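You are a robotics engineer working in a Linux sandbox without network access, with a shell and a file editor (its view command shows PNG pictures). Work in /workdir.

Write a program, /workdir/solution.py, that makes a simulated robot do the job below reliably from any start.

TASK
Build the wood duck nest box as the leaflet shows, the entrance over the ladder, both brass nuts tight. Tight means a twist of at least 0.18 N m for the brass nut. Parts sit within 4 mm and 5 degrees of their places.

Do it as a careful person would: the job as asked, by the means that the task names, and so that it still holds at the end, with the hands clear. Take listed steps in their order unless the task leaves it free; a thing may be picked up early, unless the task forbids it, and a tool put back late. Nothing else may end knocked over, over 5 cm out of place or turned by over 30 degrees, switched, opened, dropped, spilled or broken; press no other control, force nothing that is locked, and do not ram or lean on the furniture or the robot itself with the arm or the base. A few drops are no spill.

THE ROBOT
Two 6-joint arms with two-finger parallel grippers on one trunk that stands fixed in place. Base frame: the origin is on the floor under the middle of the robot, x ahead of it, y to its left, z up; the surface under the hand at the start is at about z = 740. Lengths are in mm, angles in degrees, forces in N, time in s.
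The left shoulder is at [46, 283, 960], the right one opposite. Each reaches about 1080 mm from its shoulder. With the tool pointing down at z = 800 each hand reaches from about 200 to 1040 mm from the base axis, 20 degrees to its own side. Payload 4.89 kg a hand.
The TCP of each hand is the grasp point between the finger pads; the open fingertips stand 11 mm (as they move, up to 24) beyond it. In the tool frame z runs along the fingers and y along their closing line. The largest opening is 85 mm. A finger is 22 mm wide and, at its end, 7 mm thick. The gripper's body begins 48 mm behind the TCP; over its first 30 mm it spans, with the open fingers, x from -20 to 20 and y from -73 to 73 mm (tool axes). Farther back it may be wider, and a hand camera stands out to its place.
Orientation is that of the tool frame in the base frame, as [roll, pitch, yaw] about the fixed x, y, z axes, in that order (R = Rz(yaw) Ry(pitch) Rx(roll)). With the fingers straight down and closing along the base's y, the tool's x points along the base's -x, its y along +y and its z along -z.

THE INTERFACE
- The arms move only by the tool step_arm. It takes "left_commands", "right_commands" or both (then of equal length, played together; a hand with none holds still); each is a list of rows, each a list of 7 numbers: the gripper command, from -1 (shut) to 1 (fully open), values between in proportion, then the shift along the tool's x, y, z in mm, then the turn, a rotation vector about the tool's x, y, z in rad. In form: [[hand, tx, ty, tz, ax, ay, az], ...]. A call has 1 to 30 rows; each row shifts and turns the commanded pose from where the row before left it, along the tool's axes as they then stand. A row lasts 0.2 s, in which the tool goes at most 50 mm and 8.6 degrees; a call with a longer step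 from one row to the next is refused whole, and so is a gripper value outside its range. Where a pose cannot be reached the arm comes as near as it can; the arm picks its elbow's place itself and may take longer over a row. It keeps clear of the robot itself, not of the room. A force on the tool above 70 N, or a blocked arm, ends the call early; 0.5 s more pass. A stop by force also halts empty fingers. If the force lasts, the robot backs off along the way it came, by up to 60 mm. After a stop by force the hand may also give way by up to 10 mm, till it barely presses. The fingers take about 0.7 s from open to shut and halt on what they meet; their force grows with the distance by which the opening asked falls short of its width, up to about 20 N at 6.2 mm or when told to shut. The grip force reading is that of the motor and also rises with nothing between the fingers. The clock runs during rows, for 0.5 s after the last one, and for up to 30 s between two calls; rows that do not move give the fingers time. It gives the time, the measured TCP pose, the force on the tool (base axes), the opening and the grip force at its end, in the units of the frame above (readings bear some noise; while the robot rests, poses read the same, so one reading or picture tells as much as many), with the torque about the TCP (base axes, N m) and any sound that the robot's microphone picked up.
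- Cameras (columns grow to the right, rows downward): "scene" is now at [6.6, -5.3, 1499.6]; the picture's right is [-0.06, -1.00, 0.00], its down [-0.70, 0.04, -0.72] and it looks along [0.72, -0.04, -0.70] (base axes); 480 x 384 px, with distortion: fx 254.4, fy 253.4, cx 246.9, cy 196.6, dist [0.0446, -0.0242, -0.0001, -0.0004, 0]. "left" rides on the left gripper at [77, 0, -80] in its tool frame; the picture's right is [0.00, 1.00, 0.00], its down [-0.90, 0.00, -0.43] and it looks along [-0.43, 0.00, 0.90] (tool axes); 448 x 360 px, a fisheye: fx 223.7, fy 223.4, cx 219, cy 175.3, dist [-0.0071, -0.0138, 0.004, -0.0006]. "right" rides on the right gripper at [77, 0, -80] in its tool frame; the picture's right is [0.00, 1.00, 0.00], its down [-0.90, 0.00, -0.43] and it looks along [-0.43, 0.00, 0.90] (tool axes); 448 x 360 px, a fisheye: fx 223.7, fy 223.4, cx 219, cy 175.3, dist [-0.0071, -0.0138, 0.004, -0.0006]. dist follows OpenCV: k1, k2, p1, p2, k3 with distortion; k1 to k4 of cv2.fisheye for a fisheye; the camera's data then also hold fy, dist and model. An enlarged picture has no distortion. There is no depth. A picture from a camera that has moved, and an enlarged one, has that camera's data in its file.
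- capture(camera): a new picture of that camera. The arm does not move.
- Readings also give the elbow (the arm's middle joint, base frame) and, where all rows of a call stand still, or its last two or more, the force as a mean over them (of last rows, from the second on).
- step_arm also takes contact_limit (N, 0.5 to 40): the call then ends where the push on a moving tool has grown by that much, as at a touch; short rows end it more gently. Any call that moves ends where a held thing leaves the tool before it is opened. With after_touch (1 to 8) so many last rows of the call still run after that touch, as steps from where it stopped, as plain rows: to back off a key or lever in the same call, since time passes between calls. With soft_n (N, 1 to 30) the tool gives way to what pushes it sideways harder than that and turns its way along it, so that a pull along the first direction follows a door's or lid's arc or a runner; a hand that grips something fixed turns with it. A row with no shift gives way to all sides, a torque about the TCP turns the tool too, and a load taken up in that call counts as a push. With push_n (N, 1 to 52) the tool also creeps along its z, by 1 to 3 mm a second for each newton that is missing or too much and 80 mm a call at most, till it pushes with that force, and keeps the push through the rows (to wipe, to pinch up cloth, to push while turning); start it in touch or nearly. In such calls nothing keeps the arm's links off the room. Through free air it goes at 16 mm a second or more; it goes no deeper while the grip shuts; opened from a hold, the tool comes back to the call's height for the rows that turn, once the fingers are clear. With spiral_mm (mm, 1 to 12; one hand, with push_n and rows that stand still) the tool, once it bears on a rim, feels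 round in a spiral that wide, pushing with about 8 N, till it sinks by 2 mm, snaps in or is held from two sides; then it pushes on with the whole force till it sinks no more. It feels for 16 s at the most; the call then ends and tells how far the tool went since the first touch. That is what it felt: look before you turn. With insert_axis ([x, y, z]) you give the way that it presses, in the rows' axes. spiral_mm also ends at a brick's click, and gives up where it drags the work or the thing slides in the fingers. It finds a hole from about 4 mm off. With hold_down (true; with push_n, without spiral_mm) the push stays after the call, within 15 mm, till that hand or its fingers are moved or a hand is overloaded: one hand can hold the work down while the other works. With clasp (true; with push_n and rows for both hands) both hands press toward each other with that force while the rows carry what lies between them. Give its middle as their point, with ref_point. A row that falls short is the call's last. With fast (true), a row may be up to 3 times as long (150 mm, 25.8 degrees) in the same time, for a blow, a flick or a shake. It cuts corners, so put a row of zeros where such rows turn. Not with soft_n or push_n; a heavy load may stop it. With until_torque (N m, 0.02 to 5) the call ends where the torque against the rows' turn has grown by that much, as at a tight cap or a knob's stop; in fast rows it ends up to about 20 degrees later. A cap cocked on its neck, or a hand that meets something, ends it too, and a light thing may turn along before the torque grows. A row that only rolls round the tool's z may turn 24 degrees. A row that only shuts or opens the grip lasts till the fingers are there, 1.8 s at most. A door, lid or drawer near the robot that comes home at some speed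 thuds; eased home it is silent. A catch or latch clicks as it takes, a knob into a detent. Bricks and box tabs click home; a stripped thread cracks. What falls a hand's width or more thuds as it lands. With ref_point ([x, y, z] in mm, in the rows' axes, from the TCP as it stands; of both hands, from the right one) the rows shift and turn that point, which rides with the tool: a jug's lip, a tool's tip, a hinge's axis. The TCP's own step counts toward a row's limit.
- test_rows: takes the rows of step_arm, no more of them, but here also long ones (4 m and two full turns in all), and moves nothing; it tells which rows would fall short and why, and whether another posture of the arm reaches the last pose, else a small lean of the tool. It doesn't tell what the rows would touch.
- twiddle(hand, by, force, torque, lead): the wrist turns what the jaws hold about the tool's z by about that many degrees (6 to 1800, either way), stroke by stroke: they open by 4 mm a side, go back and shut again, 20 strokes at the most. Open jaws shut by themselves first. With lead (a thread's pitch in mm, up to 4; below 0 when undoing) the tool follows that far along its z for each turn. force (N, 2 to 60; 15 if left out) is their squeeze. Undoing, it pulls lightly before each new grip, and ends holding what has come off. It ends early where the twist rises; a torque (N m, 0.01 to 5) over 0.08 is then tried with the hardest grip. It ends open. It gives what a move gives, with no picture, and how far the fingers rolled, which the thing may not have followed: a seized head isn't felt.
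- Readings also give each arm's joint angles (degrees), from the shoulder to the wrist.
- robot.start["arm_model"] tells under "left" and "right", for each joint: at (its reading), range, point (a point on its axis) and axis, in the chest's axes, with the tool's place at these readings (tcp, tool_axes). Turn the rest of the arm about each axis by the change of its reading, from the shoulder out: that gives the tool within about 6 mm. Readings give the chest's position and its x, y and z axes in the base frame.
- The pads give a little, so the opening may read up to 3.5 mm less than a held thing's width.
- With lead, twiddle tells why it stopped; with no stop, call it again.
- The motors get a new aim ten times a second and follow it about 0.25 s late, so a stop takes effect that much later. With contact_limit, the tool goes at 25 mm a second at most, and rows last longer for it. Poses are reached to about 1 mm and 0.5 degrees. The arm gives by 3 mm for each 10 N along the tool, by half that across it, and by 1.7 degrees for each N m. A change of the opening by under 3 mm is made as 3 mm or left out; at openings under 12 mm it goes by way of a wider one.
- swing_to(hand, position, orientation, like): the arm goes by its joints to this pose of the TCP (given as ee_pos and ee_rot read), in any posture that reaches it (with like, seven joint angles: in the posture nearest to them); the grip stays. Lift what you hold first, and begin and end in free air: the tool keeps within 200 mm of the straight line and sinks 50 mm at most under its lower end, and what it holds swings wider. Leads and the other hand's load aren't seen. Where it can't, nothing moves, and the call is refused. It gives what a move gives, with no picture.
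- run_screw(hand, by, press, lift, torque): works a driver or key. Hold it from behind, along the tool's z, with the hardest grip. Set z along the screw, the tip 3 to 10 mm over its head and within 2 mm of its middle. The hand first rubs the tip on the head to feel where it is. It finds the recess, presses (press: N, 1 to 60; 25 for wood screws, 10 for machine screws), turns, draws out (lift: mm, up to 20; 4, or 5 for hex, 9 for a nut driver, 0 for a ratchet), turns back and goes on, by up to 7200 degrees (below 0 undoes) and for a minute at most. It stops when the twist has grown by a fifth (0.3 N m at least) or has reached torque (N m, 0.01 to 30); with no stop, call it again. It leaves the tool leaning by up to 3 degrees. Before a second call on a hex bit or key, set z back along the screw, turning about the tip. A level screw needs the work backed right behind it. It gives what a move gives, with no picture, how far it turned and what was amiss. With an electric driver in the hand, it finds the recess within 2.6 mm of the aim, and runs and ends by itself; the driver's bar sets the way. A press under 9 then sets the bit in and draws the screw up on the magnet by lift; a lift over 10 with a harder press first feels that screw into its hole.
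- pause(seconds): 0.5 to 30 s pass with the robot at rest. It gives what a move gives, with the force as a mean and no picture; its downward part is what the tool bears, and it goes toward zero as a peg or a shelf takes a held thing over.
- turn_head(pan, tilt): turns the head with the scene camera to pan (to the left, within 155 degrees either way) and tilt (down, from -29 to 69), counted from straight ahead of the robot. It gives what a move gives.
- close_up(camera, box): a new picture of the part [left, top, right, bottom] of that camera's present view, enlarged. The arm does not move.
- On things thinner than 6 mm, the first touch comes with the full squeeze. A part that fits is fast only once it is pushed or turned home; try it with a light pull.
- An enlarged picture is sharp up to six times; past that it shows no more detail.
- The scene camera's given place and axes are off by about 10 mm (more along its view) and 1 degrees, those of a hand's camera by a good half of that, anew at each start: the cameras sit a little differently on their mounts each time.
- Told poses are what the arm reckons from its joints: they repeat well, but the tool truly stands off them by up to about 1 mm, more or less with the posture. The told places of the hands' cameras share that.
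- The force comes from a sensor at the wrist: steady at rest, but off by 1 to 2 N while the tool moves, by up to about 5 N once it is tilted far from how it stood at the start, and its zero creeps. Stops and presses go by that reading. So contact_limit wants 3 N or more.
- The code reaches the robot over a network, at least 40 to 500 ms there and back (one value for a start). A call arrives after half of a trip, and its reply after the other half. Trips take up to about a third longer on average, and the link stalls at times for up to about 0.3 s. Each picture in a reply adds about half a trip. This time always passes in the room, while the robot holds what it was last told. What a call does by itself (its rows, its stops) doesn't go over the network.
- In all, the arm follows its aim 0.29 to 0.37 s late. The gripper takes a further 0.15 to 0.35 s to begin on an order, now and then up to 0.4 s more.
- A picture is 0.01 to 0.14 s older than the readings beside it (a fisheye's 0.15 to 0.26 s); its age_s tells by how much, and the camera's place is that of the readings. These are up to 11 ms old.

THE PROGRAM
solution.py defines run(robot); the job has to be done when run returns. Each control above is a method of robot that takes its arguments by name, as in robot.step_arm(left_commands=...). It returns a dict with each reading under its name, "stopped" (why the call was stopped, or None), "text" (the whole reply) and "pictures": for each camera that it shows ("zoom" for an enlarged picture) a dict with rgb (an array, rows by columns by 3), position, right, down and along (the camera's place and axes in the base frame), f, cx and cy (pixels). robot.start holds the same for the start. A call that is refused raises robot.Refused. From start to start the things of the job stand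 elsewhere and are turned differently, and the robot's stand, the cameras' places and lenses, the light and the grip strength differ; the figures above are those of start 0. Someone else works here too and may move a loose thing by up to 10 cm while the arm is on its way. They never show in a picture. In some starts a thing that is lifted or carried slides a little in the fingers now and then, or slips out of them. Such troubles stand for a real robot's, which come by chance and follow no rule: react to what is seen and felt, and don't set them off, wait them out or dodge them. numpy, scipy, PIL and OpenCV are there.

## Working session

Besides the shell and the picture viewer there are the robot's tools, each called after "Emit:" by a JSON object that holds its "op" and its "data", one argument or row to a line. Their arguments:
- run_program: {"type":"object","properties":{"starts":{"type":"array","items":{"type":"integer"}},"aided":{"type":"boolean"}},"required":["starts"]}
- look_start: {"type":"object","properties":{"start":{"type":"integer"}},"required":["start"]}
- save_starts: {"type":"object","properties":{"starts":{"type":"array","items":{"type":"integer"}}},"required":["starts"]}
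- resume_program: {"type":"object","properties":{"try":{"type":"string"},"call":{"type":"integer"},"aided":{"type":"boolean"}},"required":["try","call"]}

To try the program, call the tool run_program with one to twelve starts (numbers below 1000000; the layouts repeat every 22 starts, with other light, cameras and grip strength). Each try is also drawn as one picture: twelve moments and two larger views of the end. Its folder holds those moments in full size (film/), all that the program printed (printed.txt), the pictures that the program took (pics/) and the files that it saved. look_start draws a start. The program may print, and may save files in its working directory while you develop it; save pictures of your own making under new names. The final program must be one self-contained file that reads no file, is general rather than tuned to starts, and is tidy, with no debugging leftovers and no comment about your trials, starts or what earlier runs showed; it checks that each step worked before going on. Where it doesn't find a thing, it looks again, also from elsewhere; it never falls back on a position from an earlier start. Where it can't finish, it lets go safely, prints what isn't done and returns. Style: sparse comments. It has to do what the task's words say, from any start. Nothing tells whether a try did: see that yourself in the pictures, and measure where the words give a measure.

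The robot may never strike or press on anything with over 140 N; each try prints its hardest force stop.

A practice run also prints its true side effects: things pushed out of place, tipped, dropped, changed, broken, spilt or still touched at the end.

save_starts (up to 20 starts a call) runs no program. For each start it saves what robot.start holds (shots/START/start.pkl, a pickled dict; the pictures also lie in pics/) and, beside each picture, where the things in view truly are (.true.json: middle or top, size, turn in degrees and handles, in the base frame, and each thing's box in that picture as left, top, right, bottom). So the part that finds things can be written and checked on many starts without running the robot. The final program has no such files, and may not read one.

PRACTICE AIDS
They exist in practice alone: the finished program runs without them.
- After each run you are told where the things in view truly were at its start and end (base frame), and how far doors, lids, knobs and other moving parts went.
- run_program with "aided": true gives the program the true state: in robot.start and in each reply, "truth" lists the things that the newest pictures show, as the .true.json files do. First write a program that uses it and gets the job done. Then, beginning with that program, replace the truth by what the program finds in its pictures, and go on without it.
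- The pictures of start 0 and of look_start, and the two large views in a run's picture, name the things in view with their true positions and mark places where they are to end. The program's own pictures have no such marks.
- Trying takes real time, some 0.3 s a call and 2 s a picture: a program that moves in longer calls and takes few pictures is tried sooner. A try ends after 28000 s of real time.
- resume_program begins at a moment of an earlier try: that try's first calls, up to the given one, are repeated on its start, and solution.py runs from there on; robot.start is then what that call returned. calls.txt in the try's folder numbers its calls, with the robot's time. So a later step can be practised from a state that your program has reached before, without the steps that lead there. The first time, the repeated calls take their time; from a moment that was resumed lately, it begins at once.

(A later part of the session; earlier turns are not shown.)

```bash
cd /workdir; cat dev/dbg.py dev/rec.py dev/mk.py dev/build.sh dev/lib.py dev/t_plan.py; ls runs
```

```text
# ================= development only
import pickle, io, base64, zlib, traceback, time as _time
class _P(pickle.Pickler):
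    def persistent_id(self, o):
        if isinstance(o, Recorder): return 'ROBOT'
        return _NAMES.get(id(o))
class _U(pickle.Unpickler):
    def persistent_load(self, n): return None if n == 'ROBOT' else globals()[n]
def dumps(o):
    global _NAMES
    _NAMES = {id(v): k for k, v in globals().items() if isinstance(v, (Shape, Kind, Grips)) or isinstance(v, type) and v in (Shape, Body, Camera, View, Arm, Job, Plan, Boxes)}
    f = io.BytesIO(); _P(f).dump(o); return zlib.compress(f.getvalue(), 1)
def loads(b): return _U(io.BytesIO(zlib.decompress(b))).load()
LOG = {'on': False, 'rec': None, 'n0': 0}
def _v(a, n=1): return '[' + ' '.join(f'{x:.{n}f}' for x in a) + ']'
def say(*a): print(f"{LOG['rec'].n + LOG['n0']:4d}", *a, flush=True)
_fit = fit
def fit(views, loose, others=(), reach=6.0):
    if not LOG['on']: return _fit(views, loose, others, reach)
    for v in views: v.__dict__.pop('tones', None)
    with open('fits.pkl', 'ab') as f: pickle.dump((LOG['rec'].n + LOG['n0'], dumps((views, loose, list(others), reach))), f)
    before = {b: b.pose for b in loose}
    out = _fit(views, loose, others, reach)
    say('   fit', ' | '.join(f"{b.name} {_v(untwist(inv(before[b]) @ b.pose))} {out[b][0]:.2f}/{out[b][1]}" for b in out))
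    return out
def _wrap(name, after):
    old = getattr(Job, name)
    def new(self, *a, **k):
        r = old(self, *a, **k); after(self, r, *a, **k); return r
    setattr(Job, name, new)
def _call(self, r, name, **k):
    hand = k.get('hand') or ('left' if 'left_commands' in k else 'right')
    opts = {a: b for a, b in k.items() if 'commands' not in a and a != 'insert_axis'}
    if r or name != 'step_arm' or 'push_n' in k:
        say('  ', name, hand, opts, _v(self.state[hand + '_ee_pos']), 'F', _v(self.force(hand)), 'gap', self.gap(hand), '->', 'CONTACT' if r and 'as much as was asked' in r else r, '|', self.state['text'].split('\nclock')[0][:260].replace('\n', ' ') if name != 'step_arm' or 'spiral_mm' in k else '')
_wrap('call', _call)
_wrap('take', lambda s, r, b, g, p: say('  took', b.name, p.hand, 'at', _v(b.pose[:3, 3]), f'{yaw_of(b.pose):.0f}', 'grip', _v(p.grip[:3, 3]), _v(p.grip[:3, 2], 2), 'off', _v(untwist(inv(p.grip) @ s.held[p.hand][1])), 'gap', s.gap(p.hand)))
_wrap('seat', lambda s, r, h, place, *a, **k: say('  seat', r, _v(untwist(inv(s.box.pose @ place) @ s.held[h][0].pose)), 'box', _v(s.box.pose[:3, 3]), f'{yaw_of(s.box.pose):.1f}'))
def run(robot):
    robot = LOG['rec'] = Recorder(robot); first = 0
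    if CHECKPOINT:
        first, LOG['n0'], job = loads(base64.b64decode(CHECKPOINT)); job.robot = robot; job.state = robot.start
    else:
        job = Job(robot)
    try:
        for k, (name, step) in enumerate(job.steps()):
            if k < first: continue
            LOG['on'] = k > 0
            job.state = {a: b for a, b in job.state.items() if a != 'pictures'}
            open(f'check{k}.bin', 'wb').write(dumps((k, robot.n + LOG['n0'], job)))
            say(f"== {k} {name}  t={job.state['clock']:.0f} real={_time.time() % 100000:.0f}")
            if k >= LAST: return
            step()
            if k == 0: say(' | '.join(f"{b.name} {_v(b.pose[:2, 3], 0)} {yaw_of(b.pose):.0f}" for b in job.things if 'board' not in b.name), _v(job.area, 0))
    except Failed as e:
        say('FAILED', e)
    except Exception:
        traceback.print_exc(file=__import__('sys').stdout)

class Recorder:
    def __init__(self, robot):
        import pickle
        self._r, self.Refused, self.start = robot, robot.Refused, robot.start
        self._f = open('log.pkl', 'wb'); self._p = pickle; self.n = 0
        self._put('start', {}, robot.start)
    def _put(self, name, kw, res):
        out = dict(res) if isinstance(res, dict) else res
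        if isinstance(out, dict) and 'pictures' in out:
            out['pictures'] = {c: {**p, 'rgb': cv2.imencode('.png', np.ascontiguousarray(p['rgb']))[1]} for c, p in out['pictures'].items()}
        self._p.dump((name, kw, out), self._f); self._f.flush()
    def __getattr__(self, name):
        def call(**kw):
            res = getattr(self._r, name)(**kw); self.n += 1
            self._put(name, kw, res); return res
        return call
"""mk.py LAST [run step] : development solution.py; prints the call to resume at"""
import sys, glob, base64, zlib, pickle, io
last=int(sys.argv[1]); cp=''
if len(sys.argv)>2:
    b=open(f'/workdir/runs/{sys.argv[2]}/check{sys.argv[3]}.bin','rb').read(); cp=base64.b64encode(b).decode()
    print([l.strip() for l in open(f'/workdir/runs/{sys.argv[2]}/printed.txt') if f'== {sys.argv[3]} ' in l])
s=''.join(open(f).read() for f in sorted(glob.glob('/workdir/src/[a-y]_*.py'))+['/workdir/dev/rec.py','/workdir/dev/dbg.py'])
s+=f'LAST={last}\nCHECKPOINT={cp!r}\n'
compile(s,'solution.py','exec'); open('/workdir/solution.py','w').write(s)
#!/bin/bash
# usage: build.sh [extra files...]  -> /workdir/solution.py
cd /workdir; cat src/[a-y]_*.py "$@" > solution.py; python -c "import ast;ast.parse(open('solution.py').read())"; wc -l solution.py
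import sys, glob, pickle, time, json
sys.path.insert(0,'/workdir/dev')
from logs import *; from mont import mont
for _f in sorted(glob.glob('/workdir/src/[a-y]_*.py')): exec(compile(open(_f).read(),_f,'exec'))
np.set_printoptions(precision=2,suppress=True,linewidth=170)
def mkviews(run, mounts=None):
    cams={c:Camera(c) for c in ('left','right','scene')}
    for c in cams:
        if mounts: cams[c].pose=mounts[c]
    V=[]
    for p in pics(run):
        v=View(p,cams[p['cam']],p['state'].get(p['cam']+'_finger_gap',85)); v.n=p['n']; v.truth=p['truth']; v.state=p['state']; V.append(v)
    return V
RUNS=['006_start0','006_start2','006_start4']+[f'007_start{s}' for s in (1,5,7,9,10,12,13,14,15,16,17,18)]
def overlay(v, bodies, others=(), k=2):
    im=cv2.resize(v.rgb[...,::-1].copy(),None,fx=k,fy=k,interpolation=cv2.INTER_CUBIC)
    for b in bodies:
        P,D=edge_points(v,b,list(bodies)+list(others))
        if not len(P): continue
        _,_,uv,nrm,sl=edge_geometry(v,b.pose,P,D)
        off,st=edge_search(v,uv,nrm,np.full(len(P),3.))
        for p,o,s in zip(uv,off,st):
            cv2.circle(im,tuple(np.round(((p+.5)*k-.5)*8).astype(int)),9,(0,255,0) if abs(o)<1.2 and s>.06 else (255,0,255),-1,cv2.LINE_AA,3)
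    return im
def rectify(v, M, W, H, s):
    a,b=np.meshgrid(np.arange(-W*s,W*s)/s,np.arange(-H*s,H*s)/s)
    uv=v.project(apply(M,np.stack([a,-b,a*0],-1))).astype('f4')
    o=cv2.remap(v.rgb[...,::-1].copy(),uv[...,0],uv[...,1],cv2.INTER_CUBIC)
    for k in range(-W//10*10,W+1,10): cv2.line(o,(int((k+W)*s),0),(int((k+W)*s),8 if k%50 else 20),(255,255,255))
    for k in range(-H//10*10,H+1,10): cv2.line(o,(0,int((k+H)*s)),(8 if k%50 else 20,int((k+H)*s)),(255,255,255))
    return o
from lib import *
import traceback
st=pickle.load(open('../shots/0/start.pkl','rb'))
F=pickle.load(open('found.pkl','rb'))
K={k.name:k for k in (FLOOR,ROOF,BATTEN,LADDER,NUT)}
V='-v' in sys.argv
class Fake:
    Refused=RuntimeError
    def __init__(s):
        s.start=st; s.state={k:v for k,v in st.items() if k not in('pictures','arm_model')}; s.state['stopped']=None; s.t=0; s.n=0; s.width=0; s.low=99
    def step_arm(s,**kw):
        for h in HANDS:
            rows=kw.get(h+'_commands')
            if rows is None: continue
            assert 1<=len(rows)<=30
            M=frame(Rotation.from_euler('xyz',s.state[h+'_ee_rot'],degrees=True).as_matrix(),s.state[h+'_ee_pos'])
            for r in rows:
                assert np.linalg.norm(r[1:4])<=50 and np.degrees(np.linalg.norm(r[4:]))<=8.6,r
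                M=M@frame(Rotation.from_rotvec(r[4:]).as_matrix(),r[1:4])
                s.t+=max(.2,np.linalg.norm(r[1:4])/25*('contact_limit' in kw))
                s.low=min(s.low,s.job.arms[h].joints(M)[1])
            s.state=dict(s.state); s.state[h+'_ee_pos']=list(M[:3,3]); s.state[h+'_ee_rot']=list(Rotation.from_matrix(M[:3,:3]).as_euler('xyz',degrees=True))
            s.state[h+'_finger_gap']=(rows[-1][0]+1)*42.5 or s.width
        s.t+=.9; s.n+=1
        return s.state
class T(Job):
    def survey(s):
        f=s.f; y0=f['y0']; s.lane=shift(740,y0,740); s.area=(567,1345,y0-650,y0+655)
        for h in HANDS:
            r=s.racks[h]=Body('rack',RACK,s.lane@shift(y=SIDE[h]*335))
            r.boards=[Body('wall board',WALL_BOARD,r.pose@slot(SIDE[h],k)) for k in range(6)]+[Body('top board',TOP_BOARD,r.pose@slot(SIDE[h],6))]
            s.things+=[r]+r.boards
        s.racks['left'].boards[0].name='entrance board'
        s.things+=[Body(n,K[n].shape,p.copy(),K[n]) for n,p in f['things']]
        if len(s.parts(NUT))<2: s.things.append(Body('nut',NUT.shape,shift(620,y0-160,740),NUT))
        s.things.append(Body('leaflet',Shape((),*f['leaflet'][1:]),f['leaflet'][0]))
    def confirm(s,h,b): s.robot.t+=.4; s.pics+=1
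    def measure(s,h): s.robot.t+=.4; s.pics+=1
    def check(s,h,b,place): s.pics+=1; b.pose=s.box.pose@place; return place
    def route(s,hand,start,goal,gap,load,ob):
        r=super().route(hand,start,goal,gap,load,ob)
        if r is None:
            P=np.array([start,goal]); print('  NOROUTE',hand,P[:,:3,3].round(),P[:,:3,2].round(2).tolist(),s.arms[hand].joints(P),s.clearance(hand,P,gap,ob,load),load and load[0].name,
              {b.name:s.clearance(hand,P,gap,Boxes.of(b.shape,b.pose),load).round() for b in s.things if s.clearance(hand,P,gap,Boxes.of(b.shape,b.pose),load).min()<20})
        return r
    def slideway(s,goal):
        p=super().slideway(goal)
        if p is not None: s.log.append('way%d c%.0f'%(len(p),Boxes.of(solid(125,125,0,74),p[2:]).distance(s.obstacles([s.box,s.table])).min()))
        return p
    def screw(s,h,place):
        n,g=s.held[h]; s.line(h,shift(z=4)@s.box.pose@place@g); s.line(h,shift(z=-13)@s.box.pose@place@g); s.release(h,50,25)
    def draw(s,b):
        super().draw(b); s.log.append('DRAW->%.0f,%.0f'%tuple(b.pose[:2,3]))
    def take(s,b,g,p):
        s.robot.width=g.width
        z=(b.pose@p.grip)[:3,2]; goal=p.goal if p.goal.ndim==2 else p.goal[-1]
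        ob=s.obstacles([b,s.table]); Q=goal@p.grip
        tilt=np.degrees(np.arccos(np.clip(-z[2],-1,1)))
        s.log.append('%s:%s x%.0f t%.0f r%.0f/%.0f c%.0f/%.0f%s'%(b.name[:3],p.hand[0],p.grip[0,3],tilt,s.arms[p.hand].joints(b.pose@p.grip)[1],s.arms[p.hand].joints(shift(z=70)@Q)[1],
            *s.clearance(p.hand,np.array([b.pose@p.grip,Q]),g.opening,ob), '' if b.shape in(WALL_BOARD,TOP_BOARD) or b is not s.box and goal[2,3]>745 else '->%.0f,%.0f,%.0f'%(goal[0,3],goal[1,3]-s.f['y0'],yaw_of(goal))))
        super().take(b,g,p)
def sim(run,f):
    R=Fake(); J=T(R); R.job=J; J.f=f; J.log=[]; J.pics=0; t=time.time(); slow=[]
    try:
        for name,step in J.steps():
            t1=time.time(); step()
            if '-s' in sys.argv and 'within' in name: break
            if time.time()-t1>8: slow.append((name,round(time.time()-t1)))
        res='OK'
    except Failed as e: res=f'FAILED {name}: {e}'
    print(run,'y0',round(f['y0']),res,'sim %.0f s, %d calls, %d pics, cpu %.0f, low %.1f'%(R.t,R.n,J.pics,time.time()-t,R.low),slow)
    print('    '+' | '.join(l for l in J.log if V or not l.startswith(('wal','ent','top'))),flush=True)
if __name__=='__main__':
    sel=[a for a in sys.argv[1:] if a[0]!='-']
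    for run,f in F.items():
        if not sel or run.split('start')[1] in sel: sim(run,f)
002_start0
003_start0
004_start0
005_start0
006_start0
006_start2
006_start4
007_start1
007_start10
007_start12
007_start13
007_start14
007_start15
007_start16
007_start17
007_start18
007_start5
007_start7
007_start9
008_start0
009_start0
010_start0
011_start0
012_start5
013_start0
013_start14
013_start5
013_start7
014_start0
014_start14
014_start5
014_start7
015_start0
015_start3
015_start6
015_start8
```

```bash
cd /workdir; cat runs/015_start8/printed.txt | cut -c1-330; ls runs/015_start8 runs/015_start8/film; cat dev/logs.py dev/mont.py
```

```text
   0 == 0 finding the parts  t=0 real=33887
  24 rack [740 384] -0 | rack [740 -285] -0 | floor [821 60] 89 | roof half [1053 -260] 32 | roof half [960 413] 93 | batten [758 -513] 3 | ladder [630 34] -88 | nut [659 184] -0 | nut [783 -113] -0 | leaflet [1125 187] 11 [565 1348 -602 703]
  24 == 1 the ladder  t=59 real=33961
  26    fit nut [0.4 0.1 0.0 0.0 -0.0 -0.0] 1.00/142
  29   took nut left at [658.9 184.4 740.0] -0 grip [-6.6 -3.8 28.3] [0.37 0.21 -0.91] off [0.4 -0.0 0.3 0.2 -0.0 -0.1] gap 27.6
  32    step_arm left {'contact_limit': 4} [630.6 617.3 767.8] F [-0.3 -1.2 0.4] gap 27.6 -> CONTACT | 
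  35    fit nut [1.3 0.8 0.0 0.0 -0.0 -0.0] 0.96/143
  38    fit nut [0.3 -0.1 0.0 -0.0 0.0 0.0] 0.92/72
  41   took nut right at [782.9 -113.1 740.0] 0 grip [0.0 8.9 28.2] [-0.00 -0.50 -0.87] off [-0.1 -0.0 0.4 0.1 -0.2 0.0] gap 27.6
  44    step_arm right {'contact_limit': 4} [783.4 -575.1 767.6] F [1.5 0.4 0.7] gap 27.6 -> CONTACT | 
  47    fit nut [-0.7 -1.3 0.0 -0.0 -0.0 0.0] 0.94/142
  49    fit ladder [-0.8 -0.9 0.0 -0.0 -0.0 -0.4] 0.78/562
  52   took ladder right at [629.4 34.6 740.0] -88 grip [5.2 0.0 26.2] [-0.34 0.00 -0.94] off [-0.5 -0.0 0.3 -0.0 0.2 0.0] gap 50.1
  54    fit ladder [0.8 -0.1 -1.0 -0.0 -1.1 -0.0] 0.85/414 | floor [1.4 -1.7 0.0 -0.0 -0.0 0.0] 0.81/380
  56    step_arm right {'contact_limit': 6} [730.7 62.6 865.0] F [1.3 -0.4 -1.6] gap 50.1 -> CONTACT | 
  56   seat True [0.8 -0.6 -0.3 -0.0 -0.1 0.0] box [823.0 61.7 740.0] 89.2
  59    fit ladder [0.1 0.1 -0.7 0.0 0.1 0.0] 0.67/417 | floor [0.0 0.1 0.0 0.0 -0.0 -0.2] 0.60/507
  59 == 2 bringing the floor within reach  t=143 real=34059
  61    fit floor [-1.0 0.3 0.0 0.0 -0.0 0.2] 0.58/528
  64   took floor right at [822.6 60.8 740.0] 89 grip [-97.5 0.0 65.5] [0.00 0.00 -1.00] off [0.2 0.0 -0.1 0.1 -0.1 -0.0] gap 14.8
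  69    fit floor [-0.8 -0.6 0.0 0.0 -0.0 0.1] 0.61/585
  69 == 3 front wall 1  t=167 real=34084
  72    fit wall board [0.2 -0.3 0.0 0.0 -0.0 -0.0] 0.91/202
  75   took wall board left at [740.2 296.0 749.0] -0 grip [-72.6 0.0 107.8] [0.36 0.00 -0.93] off [-0.5 -0.0 -0.0 -0.4 -0.3 0.1] gap 14.8
  77    fit wall board [1.0 -0.2 -0.6 0.1 0.1 0.1] 0.91/117 | floor [0.4 0.4 0.0 0.0 -0.0 0.0] 0.62/460
  79    step_arm left {'contact_limit': 6} [607.1 128.2 867.2] F [0.3 -0.1 1.0] gap 14.8 -> CONTACT | 
  79   seat True [0.8 0.7 -0.1 0.1 -0.3 0.1] box [680.6 30.8 739.7] 0.5
  82    fit wall board [-0.7 1.0 -0.1 -0.1 -0.2 -0.1] 0.95/119 | floor [-0.9 0.2 -0.0 0.0 0.0 -0.0] 0.68/511
  82 == 4 back wall 1  t=196 real=34124
  85    fit wall board [0.3 -0.4 0.0 0.0 0.0 -0.0] 0.94/234
  88   took wall board right at [740.8 -153.0 749.0] -0 grip [-11.0 0.0 105.5] [0.00 0.00 -1.00] off [-0.2 -0.0 -0.0 0.4 0.2 0.1] gap 15.2
  90    fit wall board [-0.1 -0.7 0.3 -0.3 -0.0 -0.3] 0.75/231 | floor [1.3 1.9 0.0 0.0 -0.0 -0.6] 0.77/351
  92    step_arm right {'contact_limit': 6} [670.6 -64.5 864.4] F [-0.1 -0.6 0.1] gap 14.8 -> CONTACT | 
  92   seat True [0.4 0.3 0.9 -0.1 -0.1 0.2] box [681.0 32.8 739.7] -0.2
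  95    fit wall board [-0.3 0.1 0.1 -0.3 0.0 0.0] 0.93/201 | floor [-0.3 -0.2 0.0 0.0 -0.0 0.0] 0.73/452
  95 == 5 a side wall 1  t=224 real=34172
  97    fit wall board [-0.7 -0.2 0.0 -0.0 -0.0 -0.0] 0.97/235
 100   took wall board right at [739.6 -196.8 749.0] -0 grip [-11.0 0.0 105.5] [0.00 0.00 -1.00] off [0.2 0.0 0.6 -0.0 0.2 0.0] gap 15.2
 102    fit wall board [0.7 -0.1 -0.8 0.1 0.2 -0.1] 0.84/238 | floor [0.5 0.6 -0.0 -0.0 0.0 0.3] 0.71/554
 104    step_arm right {'contact_limit': 6} [583.8 20.1 943.3] F [0.8 -0.3 -1.3] gap 14.8 -> CONTACT | 
 105    step_arm right {'push_n': 8, 'spiral_mm': 3} [585.4 22.1 918.9] F [-0.1 -1.2 6.2] gap 15.2 -> None | clock: 262.4 left_ee_pos: [479.4, 619.9, 1129.6] left_ee_rot: [180.0, 0.1, 179.9] left_wrist_force: [0.1, 0.4, 0.1] left_mean force: [0.16, 0.24, 0.04] left_wrist_torque: [-0.04, 0.0, 0.01] left_finger_gap: 30.4 left_gras
 105   seat True [2.0 -0.2 -0.8 0.7 0.1 -0.7] box [681.1 33.2 739.7] 0.2
 108    fit wall board [0.3 -0.1 -0.1 -0.0 -0.0 -0.6] 0.93/152 | floor [0.9 0.8 -0.0 -0.0 -0.0 -0.6] 0.76/455
 108 == 6 a side wall 1  t=266 real=34257
 111    fit wall board [-0.4 -0.2 0.0 0.0 -0.0 0.0] 0.93/177
 114   took wall board left at [739.7 340.1 749.0] -0 grip [-11.0 0.0 105.5] [0.00 0.00 -1.00] off [-0.1 -0.0 -0.3 0.0 -0.1 0.1] gap 14.8
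 116    fit wall board [-0.0 -0.2 0.2 0.1 0.1 -0.1] 0.91/178 | floor [-0.5 -0.7 -0.0 -0.0 -0.0 0.4] 0.60/620
 118    step_arm left {'contact_limit': 6} [779.0 21.6 919.9] F [-0.5 0.6 1.6] gap 14.8 -> CONTACT | 
 118   seat True [0.2 0.2 1.1 -0.0 0.0 0.0] box [681.4 33.2 739.7] -0.0
 121    fit wall board [-0.2 0.8 0.0 -0.1 -0.0 0.0] 0.91/151 | floor [-0.4 -0.0 -0.0 -0.0 -0.0 0.1] 0.60/565
 121 == 7 front wall 2  t=296 real=34309
 123    fit wall board [-0.3 -0.2 -0.0 0.0 -0.0 -0.0] 0.90/178
 126   took wall board left at [739.9 384.1 749.0] -0 grip [-55.0 0.0 105.5] [0.00 0.00 -1.00] off [0.1 0.0 -0.2 0.3 -0.0 -0.2] gap 14.8
 128    fit wall board [0.5 -0.4 -0.7 0.2 0.0 0.2] 0.91/107 | floor [0.4 -0.6 -0.0 0.0 -0.0 -0.0] 0.70/570
 130    step_arm left {'contact_limit': 6} [627.1 130.2 974.9] F [-0.2 0.0 1.1] gap 14.8 -> CONTACT | 
 130   seat True [1.0 -0.4 -0.4 -0.2 -0.3 -0.0] box [681.4 32.5 739.7] -0.0
 133    fit wall board [-0.5 0.3 0.0 0.4 -0.1 -0.0] 0.95/144 | floor [-0.4 -1.2 -0.0 0.0 -0.0 0.1] 0.76/634
 133 == 8 back wall 2  t=322 real=34353
 136    fit wall board [-0.5 -0.3 0.0 0.0 -0.0 0.0] 0.89/233
 139   took wall board right at [739.6 -240.8 749.0] -0 grip [-11.0 0.0 105.5] [0.00 0.00 -1.00] off [0.0 -0.0 0.2 0.0 0.4 -0.2] gap 14.8
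 141    fit wall board [0.2 0.5 -0.9 0.0 0.1 -0.1] 0.81/237 | floor [0.4 0.9 -0.0 -0.0 0.0 -0.4] 0.72/766
 143    step_arm right {'contact_limit': 6} [671.0 -65.9 974.3] F [0.5 0.3 0.5] gap 14.8 -> CONTACT | 
 143   seat True [1.0 -0.1 -0.2 -0.4 -0.1 0.0] box [681.4 32.2 739.7] -0.3
 146    fit wall board [0.4 -0.1 0.1 -0.1 0.0 0.1] 0.93/203 | floor [-0.0 -0.1 0.0 0.0 -0.0 0.1] 0.66/793
 146 == 9 a side wall 2  t=350 real=34394
 148    fit wall board [-0.4 -0.3 0.0 -0.0 -0.0 -0.1] 0.91/233
 151   took wall board right at [739.5 -284.8 749.0] -0 grip [-11.0 0.0 105.5] [0.00 0.00 -1.00] off [-0.5 -0.0 -0.1 0.0 -0.0 0.2] gap 15.2
 153    fit wall board [0.8 -0.6 -0.2 0.1 0.1 -0.3] 0.88/242 | floor [0.4 0.4 -0.0 -0.0 -0.0 0.0] 0.78/716
 155    step_arm right {'contact_limit': 6} [584.5 20.4 1029.6] F [0.7 0.8 1.0] gap 14.8 -> CONTACT | 
 155   seat True [-0.3 0.4 -0.2 0.2 0.2 0.2] box [681.7 32.5 739.7] -0.2
 158    fit wall board [-0.1 0.8 -0.1 0.1 -0.0 0.2] 0.96/206 | floor [-0.5 0.2 0.0 -0.0 0.0 0.0] 0.81/824
 158 == 10 a side wall 2  t=375 real=34422
 161    fit wall board [0.9 -0.4 0.0 0.0 0.0 -0.0] 0.94/181
 164   took wall board left at [741.2 427.9 749.0] -0 grip [-13.3 0.0 106.6] [0.12 0.00 -0.99] off [0.5 0.0 0.2 0.2 -0.4 0.2] gap 15.2
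 166    fit wall board [0.3 0.2 0.0 -0.1 -0.3 -0.0] 0.92/169 | floor [-0.6 -0.7 0.0 0.0 0.0 0.2] 0.72/744
 168    step_arm left {'contact_limit': 6} [779.1 44.0 1030.6] F [-0.5 -0.1 0.7] gap 14.8 -> CONTACT | 
 168   seat True [0.8 0.3 0.9 0.0 -0.3 -0.1] box [680.6 32.0 739.7] -0.1
 171    fit wall board [-0.2 0.1 0.1 0.2 -0.0 -0.2] 0.89/160 | floor [-0.4 0.1 0.0 -0.0 -0.0 0.0] 0.67/704
 171 == 11 front wall 3  t=404 real=34453
 173    fit entrance board [-0.1 -0.1 0.0 0.0 -0.0 -0.0] 0.94/205
 176   took entrance board left at [739.9 252.2 749.0] -0 grip [-11.0 0.0 105.5] [0.00 0.00 -1.00] off [-0.1 0.0 -0.1 0.3 -0.1 0.0] gap 14.8
 178    fit entrance board [0.1 -0.1 -0.3 0.2 0.2 0.1] 0.92/202 | floor [0.7 -0.7 -0.0 0.0 -0.0 0.0] 0.82/400
 180    step_arm left {'contact_limit': 6} [670.9 128.5 1084.4] F [0.0 -0.2 1.1] gap 14.8 -> CONTACT | 
 180   seat True [0.4 0.2 -0.4 -0.1 -0.1 -0.0] box [680.9 31.3 739.7] 0.0
 183    fit entrance board [0.6 1.6 0.0 0.8 0.0 -0.0] 0.95/235 | floor [0.1 -0.5 -0.0 -0.0 -0.0 0.0] 0.82/489
 183 == 12 back wall 3  t=429 real=34482
 186    fit wall board [-0.3 -0.2 -0.0 -0.0 -0.0 -0.0] 0.90/229
 189   took wall board right at [739.4 -328.7 749.0] -0 grip [-11.0 0.0 105.5] [0.00 0.00 -1.00] off [0.1 0.0 0.5 -0.2 0.0 -0.1] gap 14.8
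 191    fit wall board [0.4 0.4 -0.8 0.1 0.2 -0.2] 0.82/239 | floor [0.1 1.7 0.0 0.0 -0.0 -0.4] 0.73/924
 193    step_arm right {'contact_limit': 6} [669.7 -66.6 1083.8] F [0.9 0.0 0.6] gap 14.8 -> CONTACT | 
 193   seat True [-0.1 -0.4 -0.4 -0.1 -0.0 -0.1] box [681.1 32.5 739.7] -0.4
 196    fit wall board [-0.4 0.4 0.1 0.2 -0.0 0.4] 0.92/198 | floor [0.2 0.6 0.0 0.0 -0.0 -0.0] 0.79/954
 196 == 13 a side wall 3  t=458 real=34519
 198    fit wall board [0.0 -0.2 0.0 0.0 -0.0 0.0] 0.95/232
 201   took wall board right at [739.5 -372.8 749.0] -0 grip [-11.0 0.0 105.5] [0.00 0.00 -1.00] off [0.7 0.0 -0.3 0.1 0.1 -0.0] gap 15.2
 203    fit wall board [0.9 0.5 0.4 0.1 0.0 0.5] 0.84/243 | floor [-0.1 -0.6 -0.0 -0.0 -0.0 -0.0] 0.78/797
 205    step_arm right {'contact_limit': 6} [585.0 19.0 1159.4] F [0.5 0.4 -0.7] gap 15.2 -> CONTACT | 
 206    step_arm right {'push_n': 8, 'spiral_mm': 3} [585.2 20.3 1139.6] F [-0.3 0.7 2.3] gap 14.8 -> stopped in row 4 (right hand): it sank and bears again, or is held from two sides; the commanded pose is now the measured one | clock: 483.1 left_ee_pos: [477.7, 619.3, 1130.5] left_ee_rot: [-179.9, -0.3, -179.7] left_wrist_forc
 206   seat True [-0.4 0.4 0.1 0.2 0.8 0.7] box [681.1 32.5 739.7] -0.4
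 209    fit wall board [0.6 -0.7 -0.0 0.1 0.0 -0.1] 0.95/202 | floor [1.0 1.7 0.0 -0.0 0.0 0.2] 0.78/958
 209 == 14 a side wall 3  t=486 real=34565
 212    fit wall board [0.0 -0.1 0.0 0.0 0.0 -0.0] 0.97/180
 215   took wall board left at [740.4 472.2 749.0] -0 grip [-30.7 0.0 107.8] [0.47 0.00 -0.88] off [-0.6 0.0 -0.6 0.1 -0.0 -0.1] gap 14.8
 217    fit wall board [0.7 0.0 -0.8 0.1 0.0 -0.0] 0.85/168 | floor [-0.7 -0.7 0.0 -0.0 -0.0 -0.0] 0.67/566
 219    step_arm left {'contact_limit': 6} [780.3 62.7 1142.6] F [-0.7 -0.6 1.1] gap 14.8 -> CONTACT | 
 219   seat True [0.4 -0.3 -0.1 -0.0 -0.2 0.3] box [681.4 33.4 739.7] -0.3
 222    fit wall board [0.0 0.1 0.2 0.1 -0.0 0.3] 0.91/174 | floor [-0.4 0.2 0.0 -0.0 0.0 0.1] 0.71/741
 222 == 15 the left top board  t=517 real=34608
 224    fit top board [-0.0 -0.3 0.0 0.0 0.0 -0.0] 0.90/176
 227   took top board left at [740.3 516.0 749.0] -0 grip [-8.3 0.0 60.6] [0.12 0.00 -0.99] off [-0.1 -0.0 -0.9 -0.3 0.2 -0.3] gap 15.2
 229    fit top board [-0.7 -0.6 0.2 0.2 0.0 0.2] 0.91/151 | floor [0.3 -0.3 0.0 0.0 -0.0 0.2] 0.80/442
 231    step_arm left {'contact_limit': 6} [675.3 129.8 1150.6] F [0.2 -0.3 1.5] gap 14.8 -> CONTACT | 
 231   seat True [0.2 -0.6 0.2 -0.1 -0.1 0.1] box [681.3 33.4 739.7] -0.0
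 234    fit top board [0.8 -0.0 0.2 0.2 0.0 0.1] 0.93/160 | floor [-0.2 -0.7 0.0 0.0 0.0 -0.2] 0.81/789
 234 == 16 the right top board  t=544 real=34647
 237    fit top board [-0.3 -0.3 0.0 0.0 0.0 -0.0] 0.96/226
 240   took top board right at [739.1 -416.9 749.0] -0 grip [-8.3 0.0 60.6] [0.12 0.00 -0.99] off [0.3 -0.0 -0.2 -0.3 -0.2 -0.2] gap 14.8
 242    fit top board [0.6 0.5 -0.2 0.4 0.3 -0.1] 0.92/232 | floor [0.6 1.5 0.0 -0.0 -0.0 -0.3] 0.77/927
 244    step_arm right {'contact_limit': 6} [672.4 -64.7 1149.7] F [0.8 0.7 0.2] gap 14.8 -> CONTACT | 
 244   seat True [-0.5 0.1 0.4 0.0 -0.0 0.0] box [681.7 34.2 739.7] -0.5
 247    fit top board [0.6 0.4 0.1 0.2 0.0 0.2] 0.97/198 | floor [-0.4 0.7 0.0 0.0 0.0 0.2] 0.75/1195
 247 == 17 a roof half  t=573 real=34696
 250    fit roof half [0.2 -0.4 -0.0 0.0 -0.0 0.0] 0.96/234
 253   took roof half left at [960.1 412.8 740.0] 93 grip [8.6 0.0 41.2] [-0.47 0.00 -0.88] off [0.5 -0.0 0.1 -0.1 -0.1 -0.3] gap 20.0
 255    fit roof half [-0.0 -0.3 0.6 -0.0 -0.3 0.2] 0.92/226 | floor [1.0 -1.1 -0.0 0.0 -0.0 -0.1] 0.74/159
 257    step_arm left {'contact_limit': 6} [752.0 39.8 1185.2] F [-0.3 -0.4 0.9] gap 20.0 -> CONTACT | 
 257   seat True [-0.3 -0.5 1.1 -0.2 0.0 0.2] box [682.3 33.8 739.7] -0.5
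 260    fit roof half [-0.7 -0.3 0.6 -0.2 0.1 0.2] 0.94/233 | floor [-0.1 -0.2 -0.0 -0.0 -0.0 0.2] 0.79/307
 260 == 18 a roof half  t=604 real=34745
 263    fit roof half [1.0 0.6 0.0 0.0 0.0 -0.2] 0.92/263
 266   took roof half right at [1054.0 -259.0 740.0] 32 grip [-18.6 0.0 41.2] [0.47 0.00 -0.88] off [-0.2 0.0 0.4 -0.4 -0.0 0.1] gap 20.0
 268    fit roof half [0.5 -0.4 0.8 0.2 0.1 -0.1] 0.84/182 | floor [1.2 0.4 0.0 0.0 0.0 0.0] 0.87/45
 270    step_arm right {'contact_limit': 6} [616.0 14.6 1184.7] F [1.3 0.4 -0.9] gap 20.0 -> CONTACT | 
 270   seat True [0.7 0.3 0.8 -0.1 -0.1 0.0] box [683.3 33.9 739.7] -0.3
 273    fit roof half [0.6 0.0 0.4 -0.2 0.2 -0.1] 0.90/337 | floor [-0.5 -1.3 0.0 0.0 0.0 0.2] 0.67/348
 273 == 19 the batten  t=635 real=34797
 275    fit batten [1.0 0.0 -0.0 0.0 -0.0 -0.1] 1.00/161
 278   took batten right at [759.0 -512.8 740.0] 3 grip [-23.9 0.0 26.1] [0.24 0.00 -0.97] off [-0.8 0.0 -0.5 -0.0 0.0 -0.2] gap 43.9
 280    fit batten [0.4 -0.8 0.3 0.0 -0.1 -0.0] 0.98/153 | floor [0.3 1.6 0.0 -0.0 -0.0 -0.3] 0.81/277
 282    step_arm right {'contact_limit': 6} [683.4 8.6 1182.8] F [0.7 0.5 0.4] gap 43.9 -> CONTACT | 
 282   seat True [-0.4 0.4 0.8 0.2 -0.1 0.0] box [683.1 34.2 739.7] -0.4
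 285    fit batten [-0.7 0.6 0.4 -0.0 0.1 0.1] 1.00/170 | floor [-0.1 -0.3 0.0 -0.0 0.0 -0.0] 0.85/343
 285 == 20 the right nut  t=662 real=34843
 287    fit nut [0.7 2.2 0.0 0.0 0.0 -0.0] 0.94/140
 290   took nut right at [783.0 -567.0 740.0] 180 grip [0.0 0.0 25.9] [0.00 0.00 -1.00] off [-0.4 -0.0 -0.5 -0.3 -0.3 0.2] gap 27.9
 292    fit nut [0.5 1.0 1.4 -0.8 0.1 -0.0] 0.77/48 | floor [0.6 0.5 -0.0 -0.0 0.0 0.0] 0.73/533
 295    step_arm right {'contact_limit': 4} [684.7 -65.7 1207.1] F [0.5 0.3 1.2] gap 27.9 -> CONTACT | 
 296    step_arm right {'push_n': 8, 'spiral_mm': 2} [682.0 -66.3 1199.8] F [1.2 0.3 6.7] gap 27.6 -> stopped in row 4 (right hand): it sank and bears again, or is held from two sides; the commanded pose is now the measured one | clock: 692.7 left_ee_pos: [481.0, 620.8, 1132.1] left_ee_rot: [-179.9, 0.0, 179.9] left_wrist_force:
 298    twiddle right {'hand': 'right', 'by': 1800, 'lead': 1, 'torque': 0.3} [682.7 -66.7 1195.4] F [0.4 0.2 0.7] gap 41.6 -> None | clock: 759.6 left_ee_pos: [481.0, 620.8, 1132.1] left_ee_rot: [-179.9, 0.0, 179.9] left_wrist_force: [0.3, 0.1, 0.3] left_mean force: [0.23, 0.17, 0.24] left_wrist_torque: [0.01, 0.06, -0.01] left
 300    twiddle right {'hand': 'right', 'by': 1800, 'lead': 1, 'torque': 0.3} [682.2 -67.0 1193.1] F [0.7 -0.2 0.2] gap 40.8 -> None | clock: 822.2 left_ee_pos: [481.0, 620.8, 1132.1] left_ee_rot: [-179.9, 0.0, 179.9] left_wrist_force: [0.5, 0.3, 0.2] left_mean force: [0.44, 0.25, 0.07] left_wrist_torque: [-0.01, 0.09, 0.01] lef
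 302    twiddle right {'hand': 'right', 'by': 1800, 'lead': 1, 'torque': 0.3} [682.8 -66.8 1192.4] F [1.1 -0.2 0.2] gap 40.8 -> the twist at the wrist rose to the torque asked for | clock: 857.5 left_ee_pos: [481.0, 620.8, 1132.0] left_ee_rot: [-179.9, 0.0, 179.9] left_wrist_force: [0.5, 0.0, 0.1] left_mean force: [0.44, 0.08, 0
 304    twiddle right {'hand': 'right', 'by': 1800, 'lead': 1, 'torque': 0.3} [682.7 -66.6 1192.4] F [1.1 0.2 -0.6] gap 40.8 -> the twist at the wrist rose to the torque asked for | clock: 870.6 left_ee_pos: [481.0, 620.8, 1132.0] left_ee_rot: [-179.9, 0.0, 179.9] left_wrist_force: [0.2, 0.3, 0.3] left_mean force: [0.49, 0.1, 0.
 308 == 21 the left nut  t=874 real=35496
 311    fit nut [-0.2 0.1 0.0 -0.0 -0.0 0.0] 0.00/141
the nut is not where it was: looking for it
 313    fit nut [0.1 -0.7 0.0 0.0 -0.0 0.0] 0.89/19
 315    fit nut [0.2 -0.5 0.0 -0.0 -0.0 0.0] 0.98/141
 318   took nut left at [709.5 609.9 740.0] 0 grip [0.0 0.0 25.9] [0.00 0.00 -1.00] off [-0.0 0.0 0.3 -0.4 0.1 0.2] gap 26.8
 320    fit nut [0.1 -0.0 0.0 0.5 0.0 0.0] 0.79/52 | floor [-1.6 0.8 -0.0 -0.0 -0.0 0.6] 0.51/610
 323    step_arm left {'contact_limit': 4} [682.7 131.7 1206.5] F [0.0 0.2 1.1] gap 26.8 -> CONTACT | 
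 324    step_arm left {'push_n': 8, 'spiral_mm': 2} [684.0 130.6 1206.5] F [0.1 0.2 7.5] gap 26.8 -> None | clock: 923.3 left_ee_pos: [684.0, 130.6, 1206.5] left_ee_rot: [179.5, 0.0, 103.9] left_wrist_force: [0.2, 2.4, 6.0] left_mean force: [0.12, 0.21, 7.54] left_wrist_torque: [0.02, 0.02, 0.01] left_finger_gap: 26.8 left_grasp
 326    twiddle left {'hand': 'left', 'by': 1800, 'lead': 1, 'torque': 0.3} [683.5 129.4 1198.7] F [-0.0 -0.1 -0.6] gap 40.8 -> None | clock: 987.3 left_ee_pos: [683.5, 129.4, 1198.7] left_ee_rot: [179.7, 0.7, 14.6] left_wrist_force: [-0.1, -0.2, 0.0] left_mean force: [-0.01, -0.14, -0.59] left_wrist_torque: [0.05, 0.01, 0.02] l
 328    twiddle left {'hand': 'left', 'by': 1800, 'lead': 1, 'torque': 0.3} [683.1 129.3 1196.4] F [0.2 -0.1 0.3] gap 40.8 -> None | clock: 1049.8 left_ee_pos: [683.1, 129.3, 1196.4] left_ee_rot: [-179.7, 0.6, 14.5] left_wrist_force: [0.1, 0.0, 0.1] left_mean force: [0.24, -0.15, 0.33] left_wrist_torque: [0.02, 0.02, 0.0] left_f
 330    twiddle left {'hand': 'left', 'by': 1800, 'lead': 1, 'torque': 0.3} [683.3 129.0 1195.3] F [0.5 0.2 0.8] gap 40.8 -> the twist at the wrist rose to the torque asked for | clock: 1096.4 left_ee_pos: [683.3, 129.0, 1195.3] left_ee_rot: [180.0, -1.2, 162.6] left_wrist_force: [0.5, 0.2, 0.8] left_mean force: [0.51, 0.23, 0.8
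 332    twiddle left {'hand': 'left', 'by': 1800, 'lead': 1, 'torque': 0.3} [683.5 129.1 1195.4] F [0.0 0.6 0.6] gap 40.8 -> the twist at the wrist rose to the torque asked for | clock: 1110.0 left_ee_pos: [683.5, 129.1, 1195.4] left_ee_rot: [-180.0, -1.2, 159.4] left_wrist_force: [0.0, 0.6, 0.5] left_mean force: [0.04, 0.56, 0.
runs/015_start8:
calls.txt
check0.bin
check1.bin
check10.bin
check11.bin
check12.bin
check13.bin
check14.bin
check15.bin
check16.bin
check17.bin
check18.bin
check19.bin
check2.bin
check20.bin
check21.bin
check3.bin
check4.bin
check5.bin
check6.bin
check7.bin
check8.bin
check9.bin
film
film.png
fits.pkl
log.pkl
pics
printed.txt
solution.py

runs/015_start8/film:
00_0s.png
01_40s.png
02_70s.png
03_113s.png
04_173s.png
05_243s.png
06_312s.png
07_434s.png
08_595s.png
09_871s.png
10_987s.png
11_1115s.png
import pickle, cv2, numpy as np
def load(run):
    out=[]
    with open(f'/workdir/runs/{run}/log.pkl','rb') as f:
        while True:
            try: name,kw,res=pickle.load(f)
            except EOFError: break
            if isinstance(res,dict):
                for p in res.get('pictures',{}).values(): p['rgb']=cv2.imdecode(p['rgb'],1)
            out.append((name,kw,res))
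    return out
def pics(run):
    out=[]; last=None
    for n,(name,kw,res) in enumerate(load(run)):
        if isinstance(res,dict):
            if 'left_ee_pos' in res: last=res
            for c,p in res.get('pictures',{}).items():
                out.append(dict(p, n=n, cam=kw.get('camera',c), state=last, truth=res.get('truth'), zoom=c=='zoom'))
    return out
import sys, cv2, numpy as np
def mont(files, out, cols=3, scale=1.0):
    ims=[cv2.imread(f) if isinstance(f,str) else f for f in files]
    ims=[cv2.resize(i,None,fx=scale,fy=scale,interpolation=cv2.INTER_CUBIC) if scale!=1 else i for i in ims]
    h=max(i.shape[0] for i in ims); w=max(i.shape[1] for i in ims)
    rows=(len(ims)+cols-1)//cols
    M=np.zeros((rows*h,cols*w,3),np.uint8)
    for k,i in enumerate(ims):
        M[k//cols*h:k//cols*h+i.shape[0],k%cols*w:k%cols*w+i.shape[1]]=i
    cv2.imwrite(out,M)
if __name__=='__main__':
    mont(sys.argv[4:],sys.argv[1],int(sys.argv[2]),float(sys.argv[3]))
```

View /workdir/runs/015_start8/film.png

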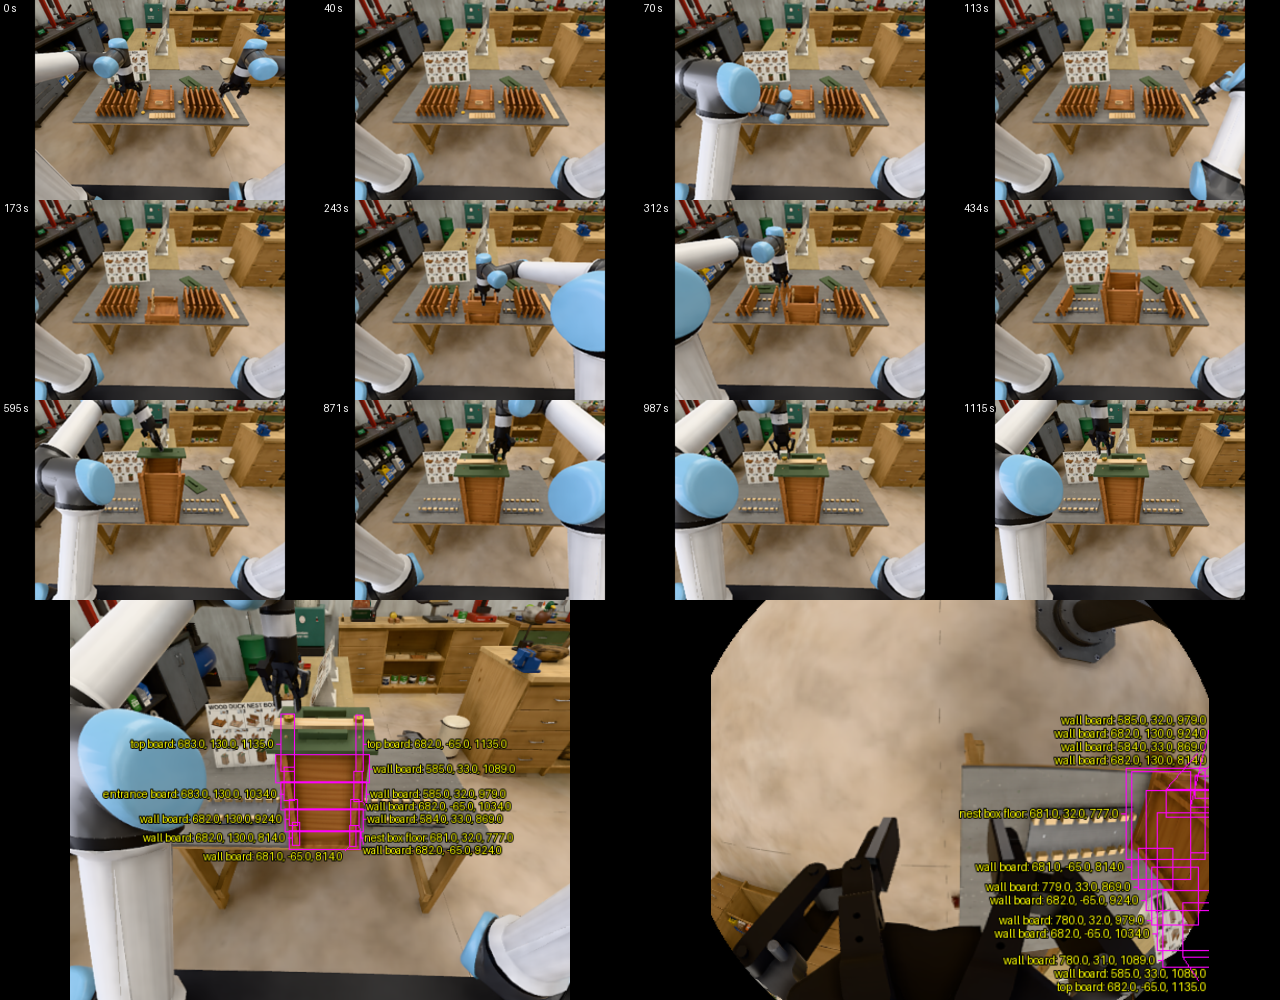

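```bash
cd /workdir; tail -12 runs/015_start6/printed.txt | cut -c1-400; echo; tail -22 runs/015_start3/printed.txt | cut -c1-400; tail -5 runs/015_start6/calls.txt | cut -c1-1500; ls runs/015_start6/film runs/015_start6/pics | tail -20; ls dev/v pics
```

```text
 235    fit top board [-0.1 -0.2 0.0 0.0 0.0 -0.0] 0.91/176
 238   took top board right at [739.0 -417.5 749.0] -0 grip [-8.3 0.0 60.6] [0.12 0.00 -0.99] off [0.1 -0.0 -0.4 -0.4 -0.0 0.4] gap 15.2
 240    fit top board [0.1 -0.4 0.3 0.1 -0.0 -0.1] 0.92/150 | floor [-0.3 0.2 0.0 0.0 0.0 -0.0] 0.81/678
 242    step_arm right {'contact_limit': 6} [671.7 -68.5 1149.7] F [0.1 -0.6 1.0] gap 14.8 -> CONTACT | 
 242   seat True [-0.0 -0.0 -0.2 -0.1 -0.2 0.0] box [678.5 27.8 740.0] 0.7
 245    fit top board [-0.0 0.7 0.0 -0.0 -0.0 -0.2] 0.94/146 | floor [-0.4 0.6 0.0 0.0 0.0 -0.1] 0.78/1002
 245 == 17 a roof half  t=567 real=34650
 248    fit roof half [-0.6 -0.3 -0.0 0.0 0.0 0.0] 0.91/220
 251   took roof half left at [957.0 451.4 740.0] 92 grip [1.4 0.0 41.2] [0.47 -0.00 -0.88] off [0.5 -0.0 0.1 0.2 0.1 -0.1] gap 20.0
 252    step_arm left {} [842.2 434.9 1171.3] F [-1.2 -0.1 -0.2] gap 0.0 -> stopped in row 12 (left hand): the held thing left the tool; the commanded pose is now the measured one | 
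the roof half slipped out of the left hand: looking for it
 252 FAILED no clear way for the left arm

During handling of the above exception, another exception occurred:

Traceback (most recent call last):
  File "solution.py", line 1565, in run
    step()
    ~~~~^^
  File "solution.py", line 1444, in wall
    self.install(board, WALL_GRIPS, either_way(place), 55, HEIGHT + 15, (0, 18 * SIDE[hand]), [hand])
    ~~~~~~~~~~~~^^^^^^^^^^^^^^^^^^^^^^^^^^^^^^^^^^^^^^^^^^^^^^^^^^^^^^^^^^^^^^^^^^^^^^^^^^^^^^^^^^^^^
  File "solution.py", line 1418, in install
    place = self.persist(body, attempt)
  File "solution.py", line 1157, in persist
    body.pose = self.search(body.kind, body.pose, body).pose
                ~~~~~~~~~~~^^^^^^^^^^^^^^^^^^^^^^^^^^^^
  File "solution.py", line 1064, in search
    found = find([self.look(hand, [99, 5, 339, 215])], self.area, kind, others)
  File "solution.py", line 563, in find
    candidates = blobs(views, area, kind, others)
  File "solution.py", line 517, in blobs
    a, b = kind.half
           ^^^^^^^^^
AttributeError: 'NoneType' object has no attribute 'half'
248 577.6 s close_up
249 579.4 s step_arm
250 582.0 s step_arm
251 583.7 s step_arm
252 587.6 s step_arm
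250_zoom.json
250_zoom.png
255_zoom.json
255_zoom.png
261_zoom.json
261_zoom.png
263_zoom.json
263_zoom.png
268_zoom.json
268_zoom.png
274_zoom.json
274_zoom.png
277_zoom.json
277_zoom.png
282_zoom.json
282_zoom.png
288_zoom.json
288_zoom.png
291_zoom.json
291_zoom.png
dev/v:
a.png
b.png

pics:
```

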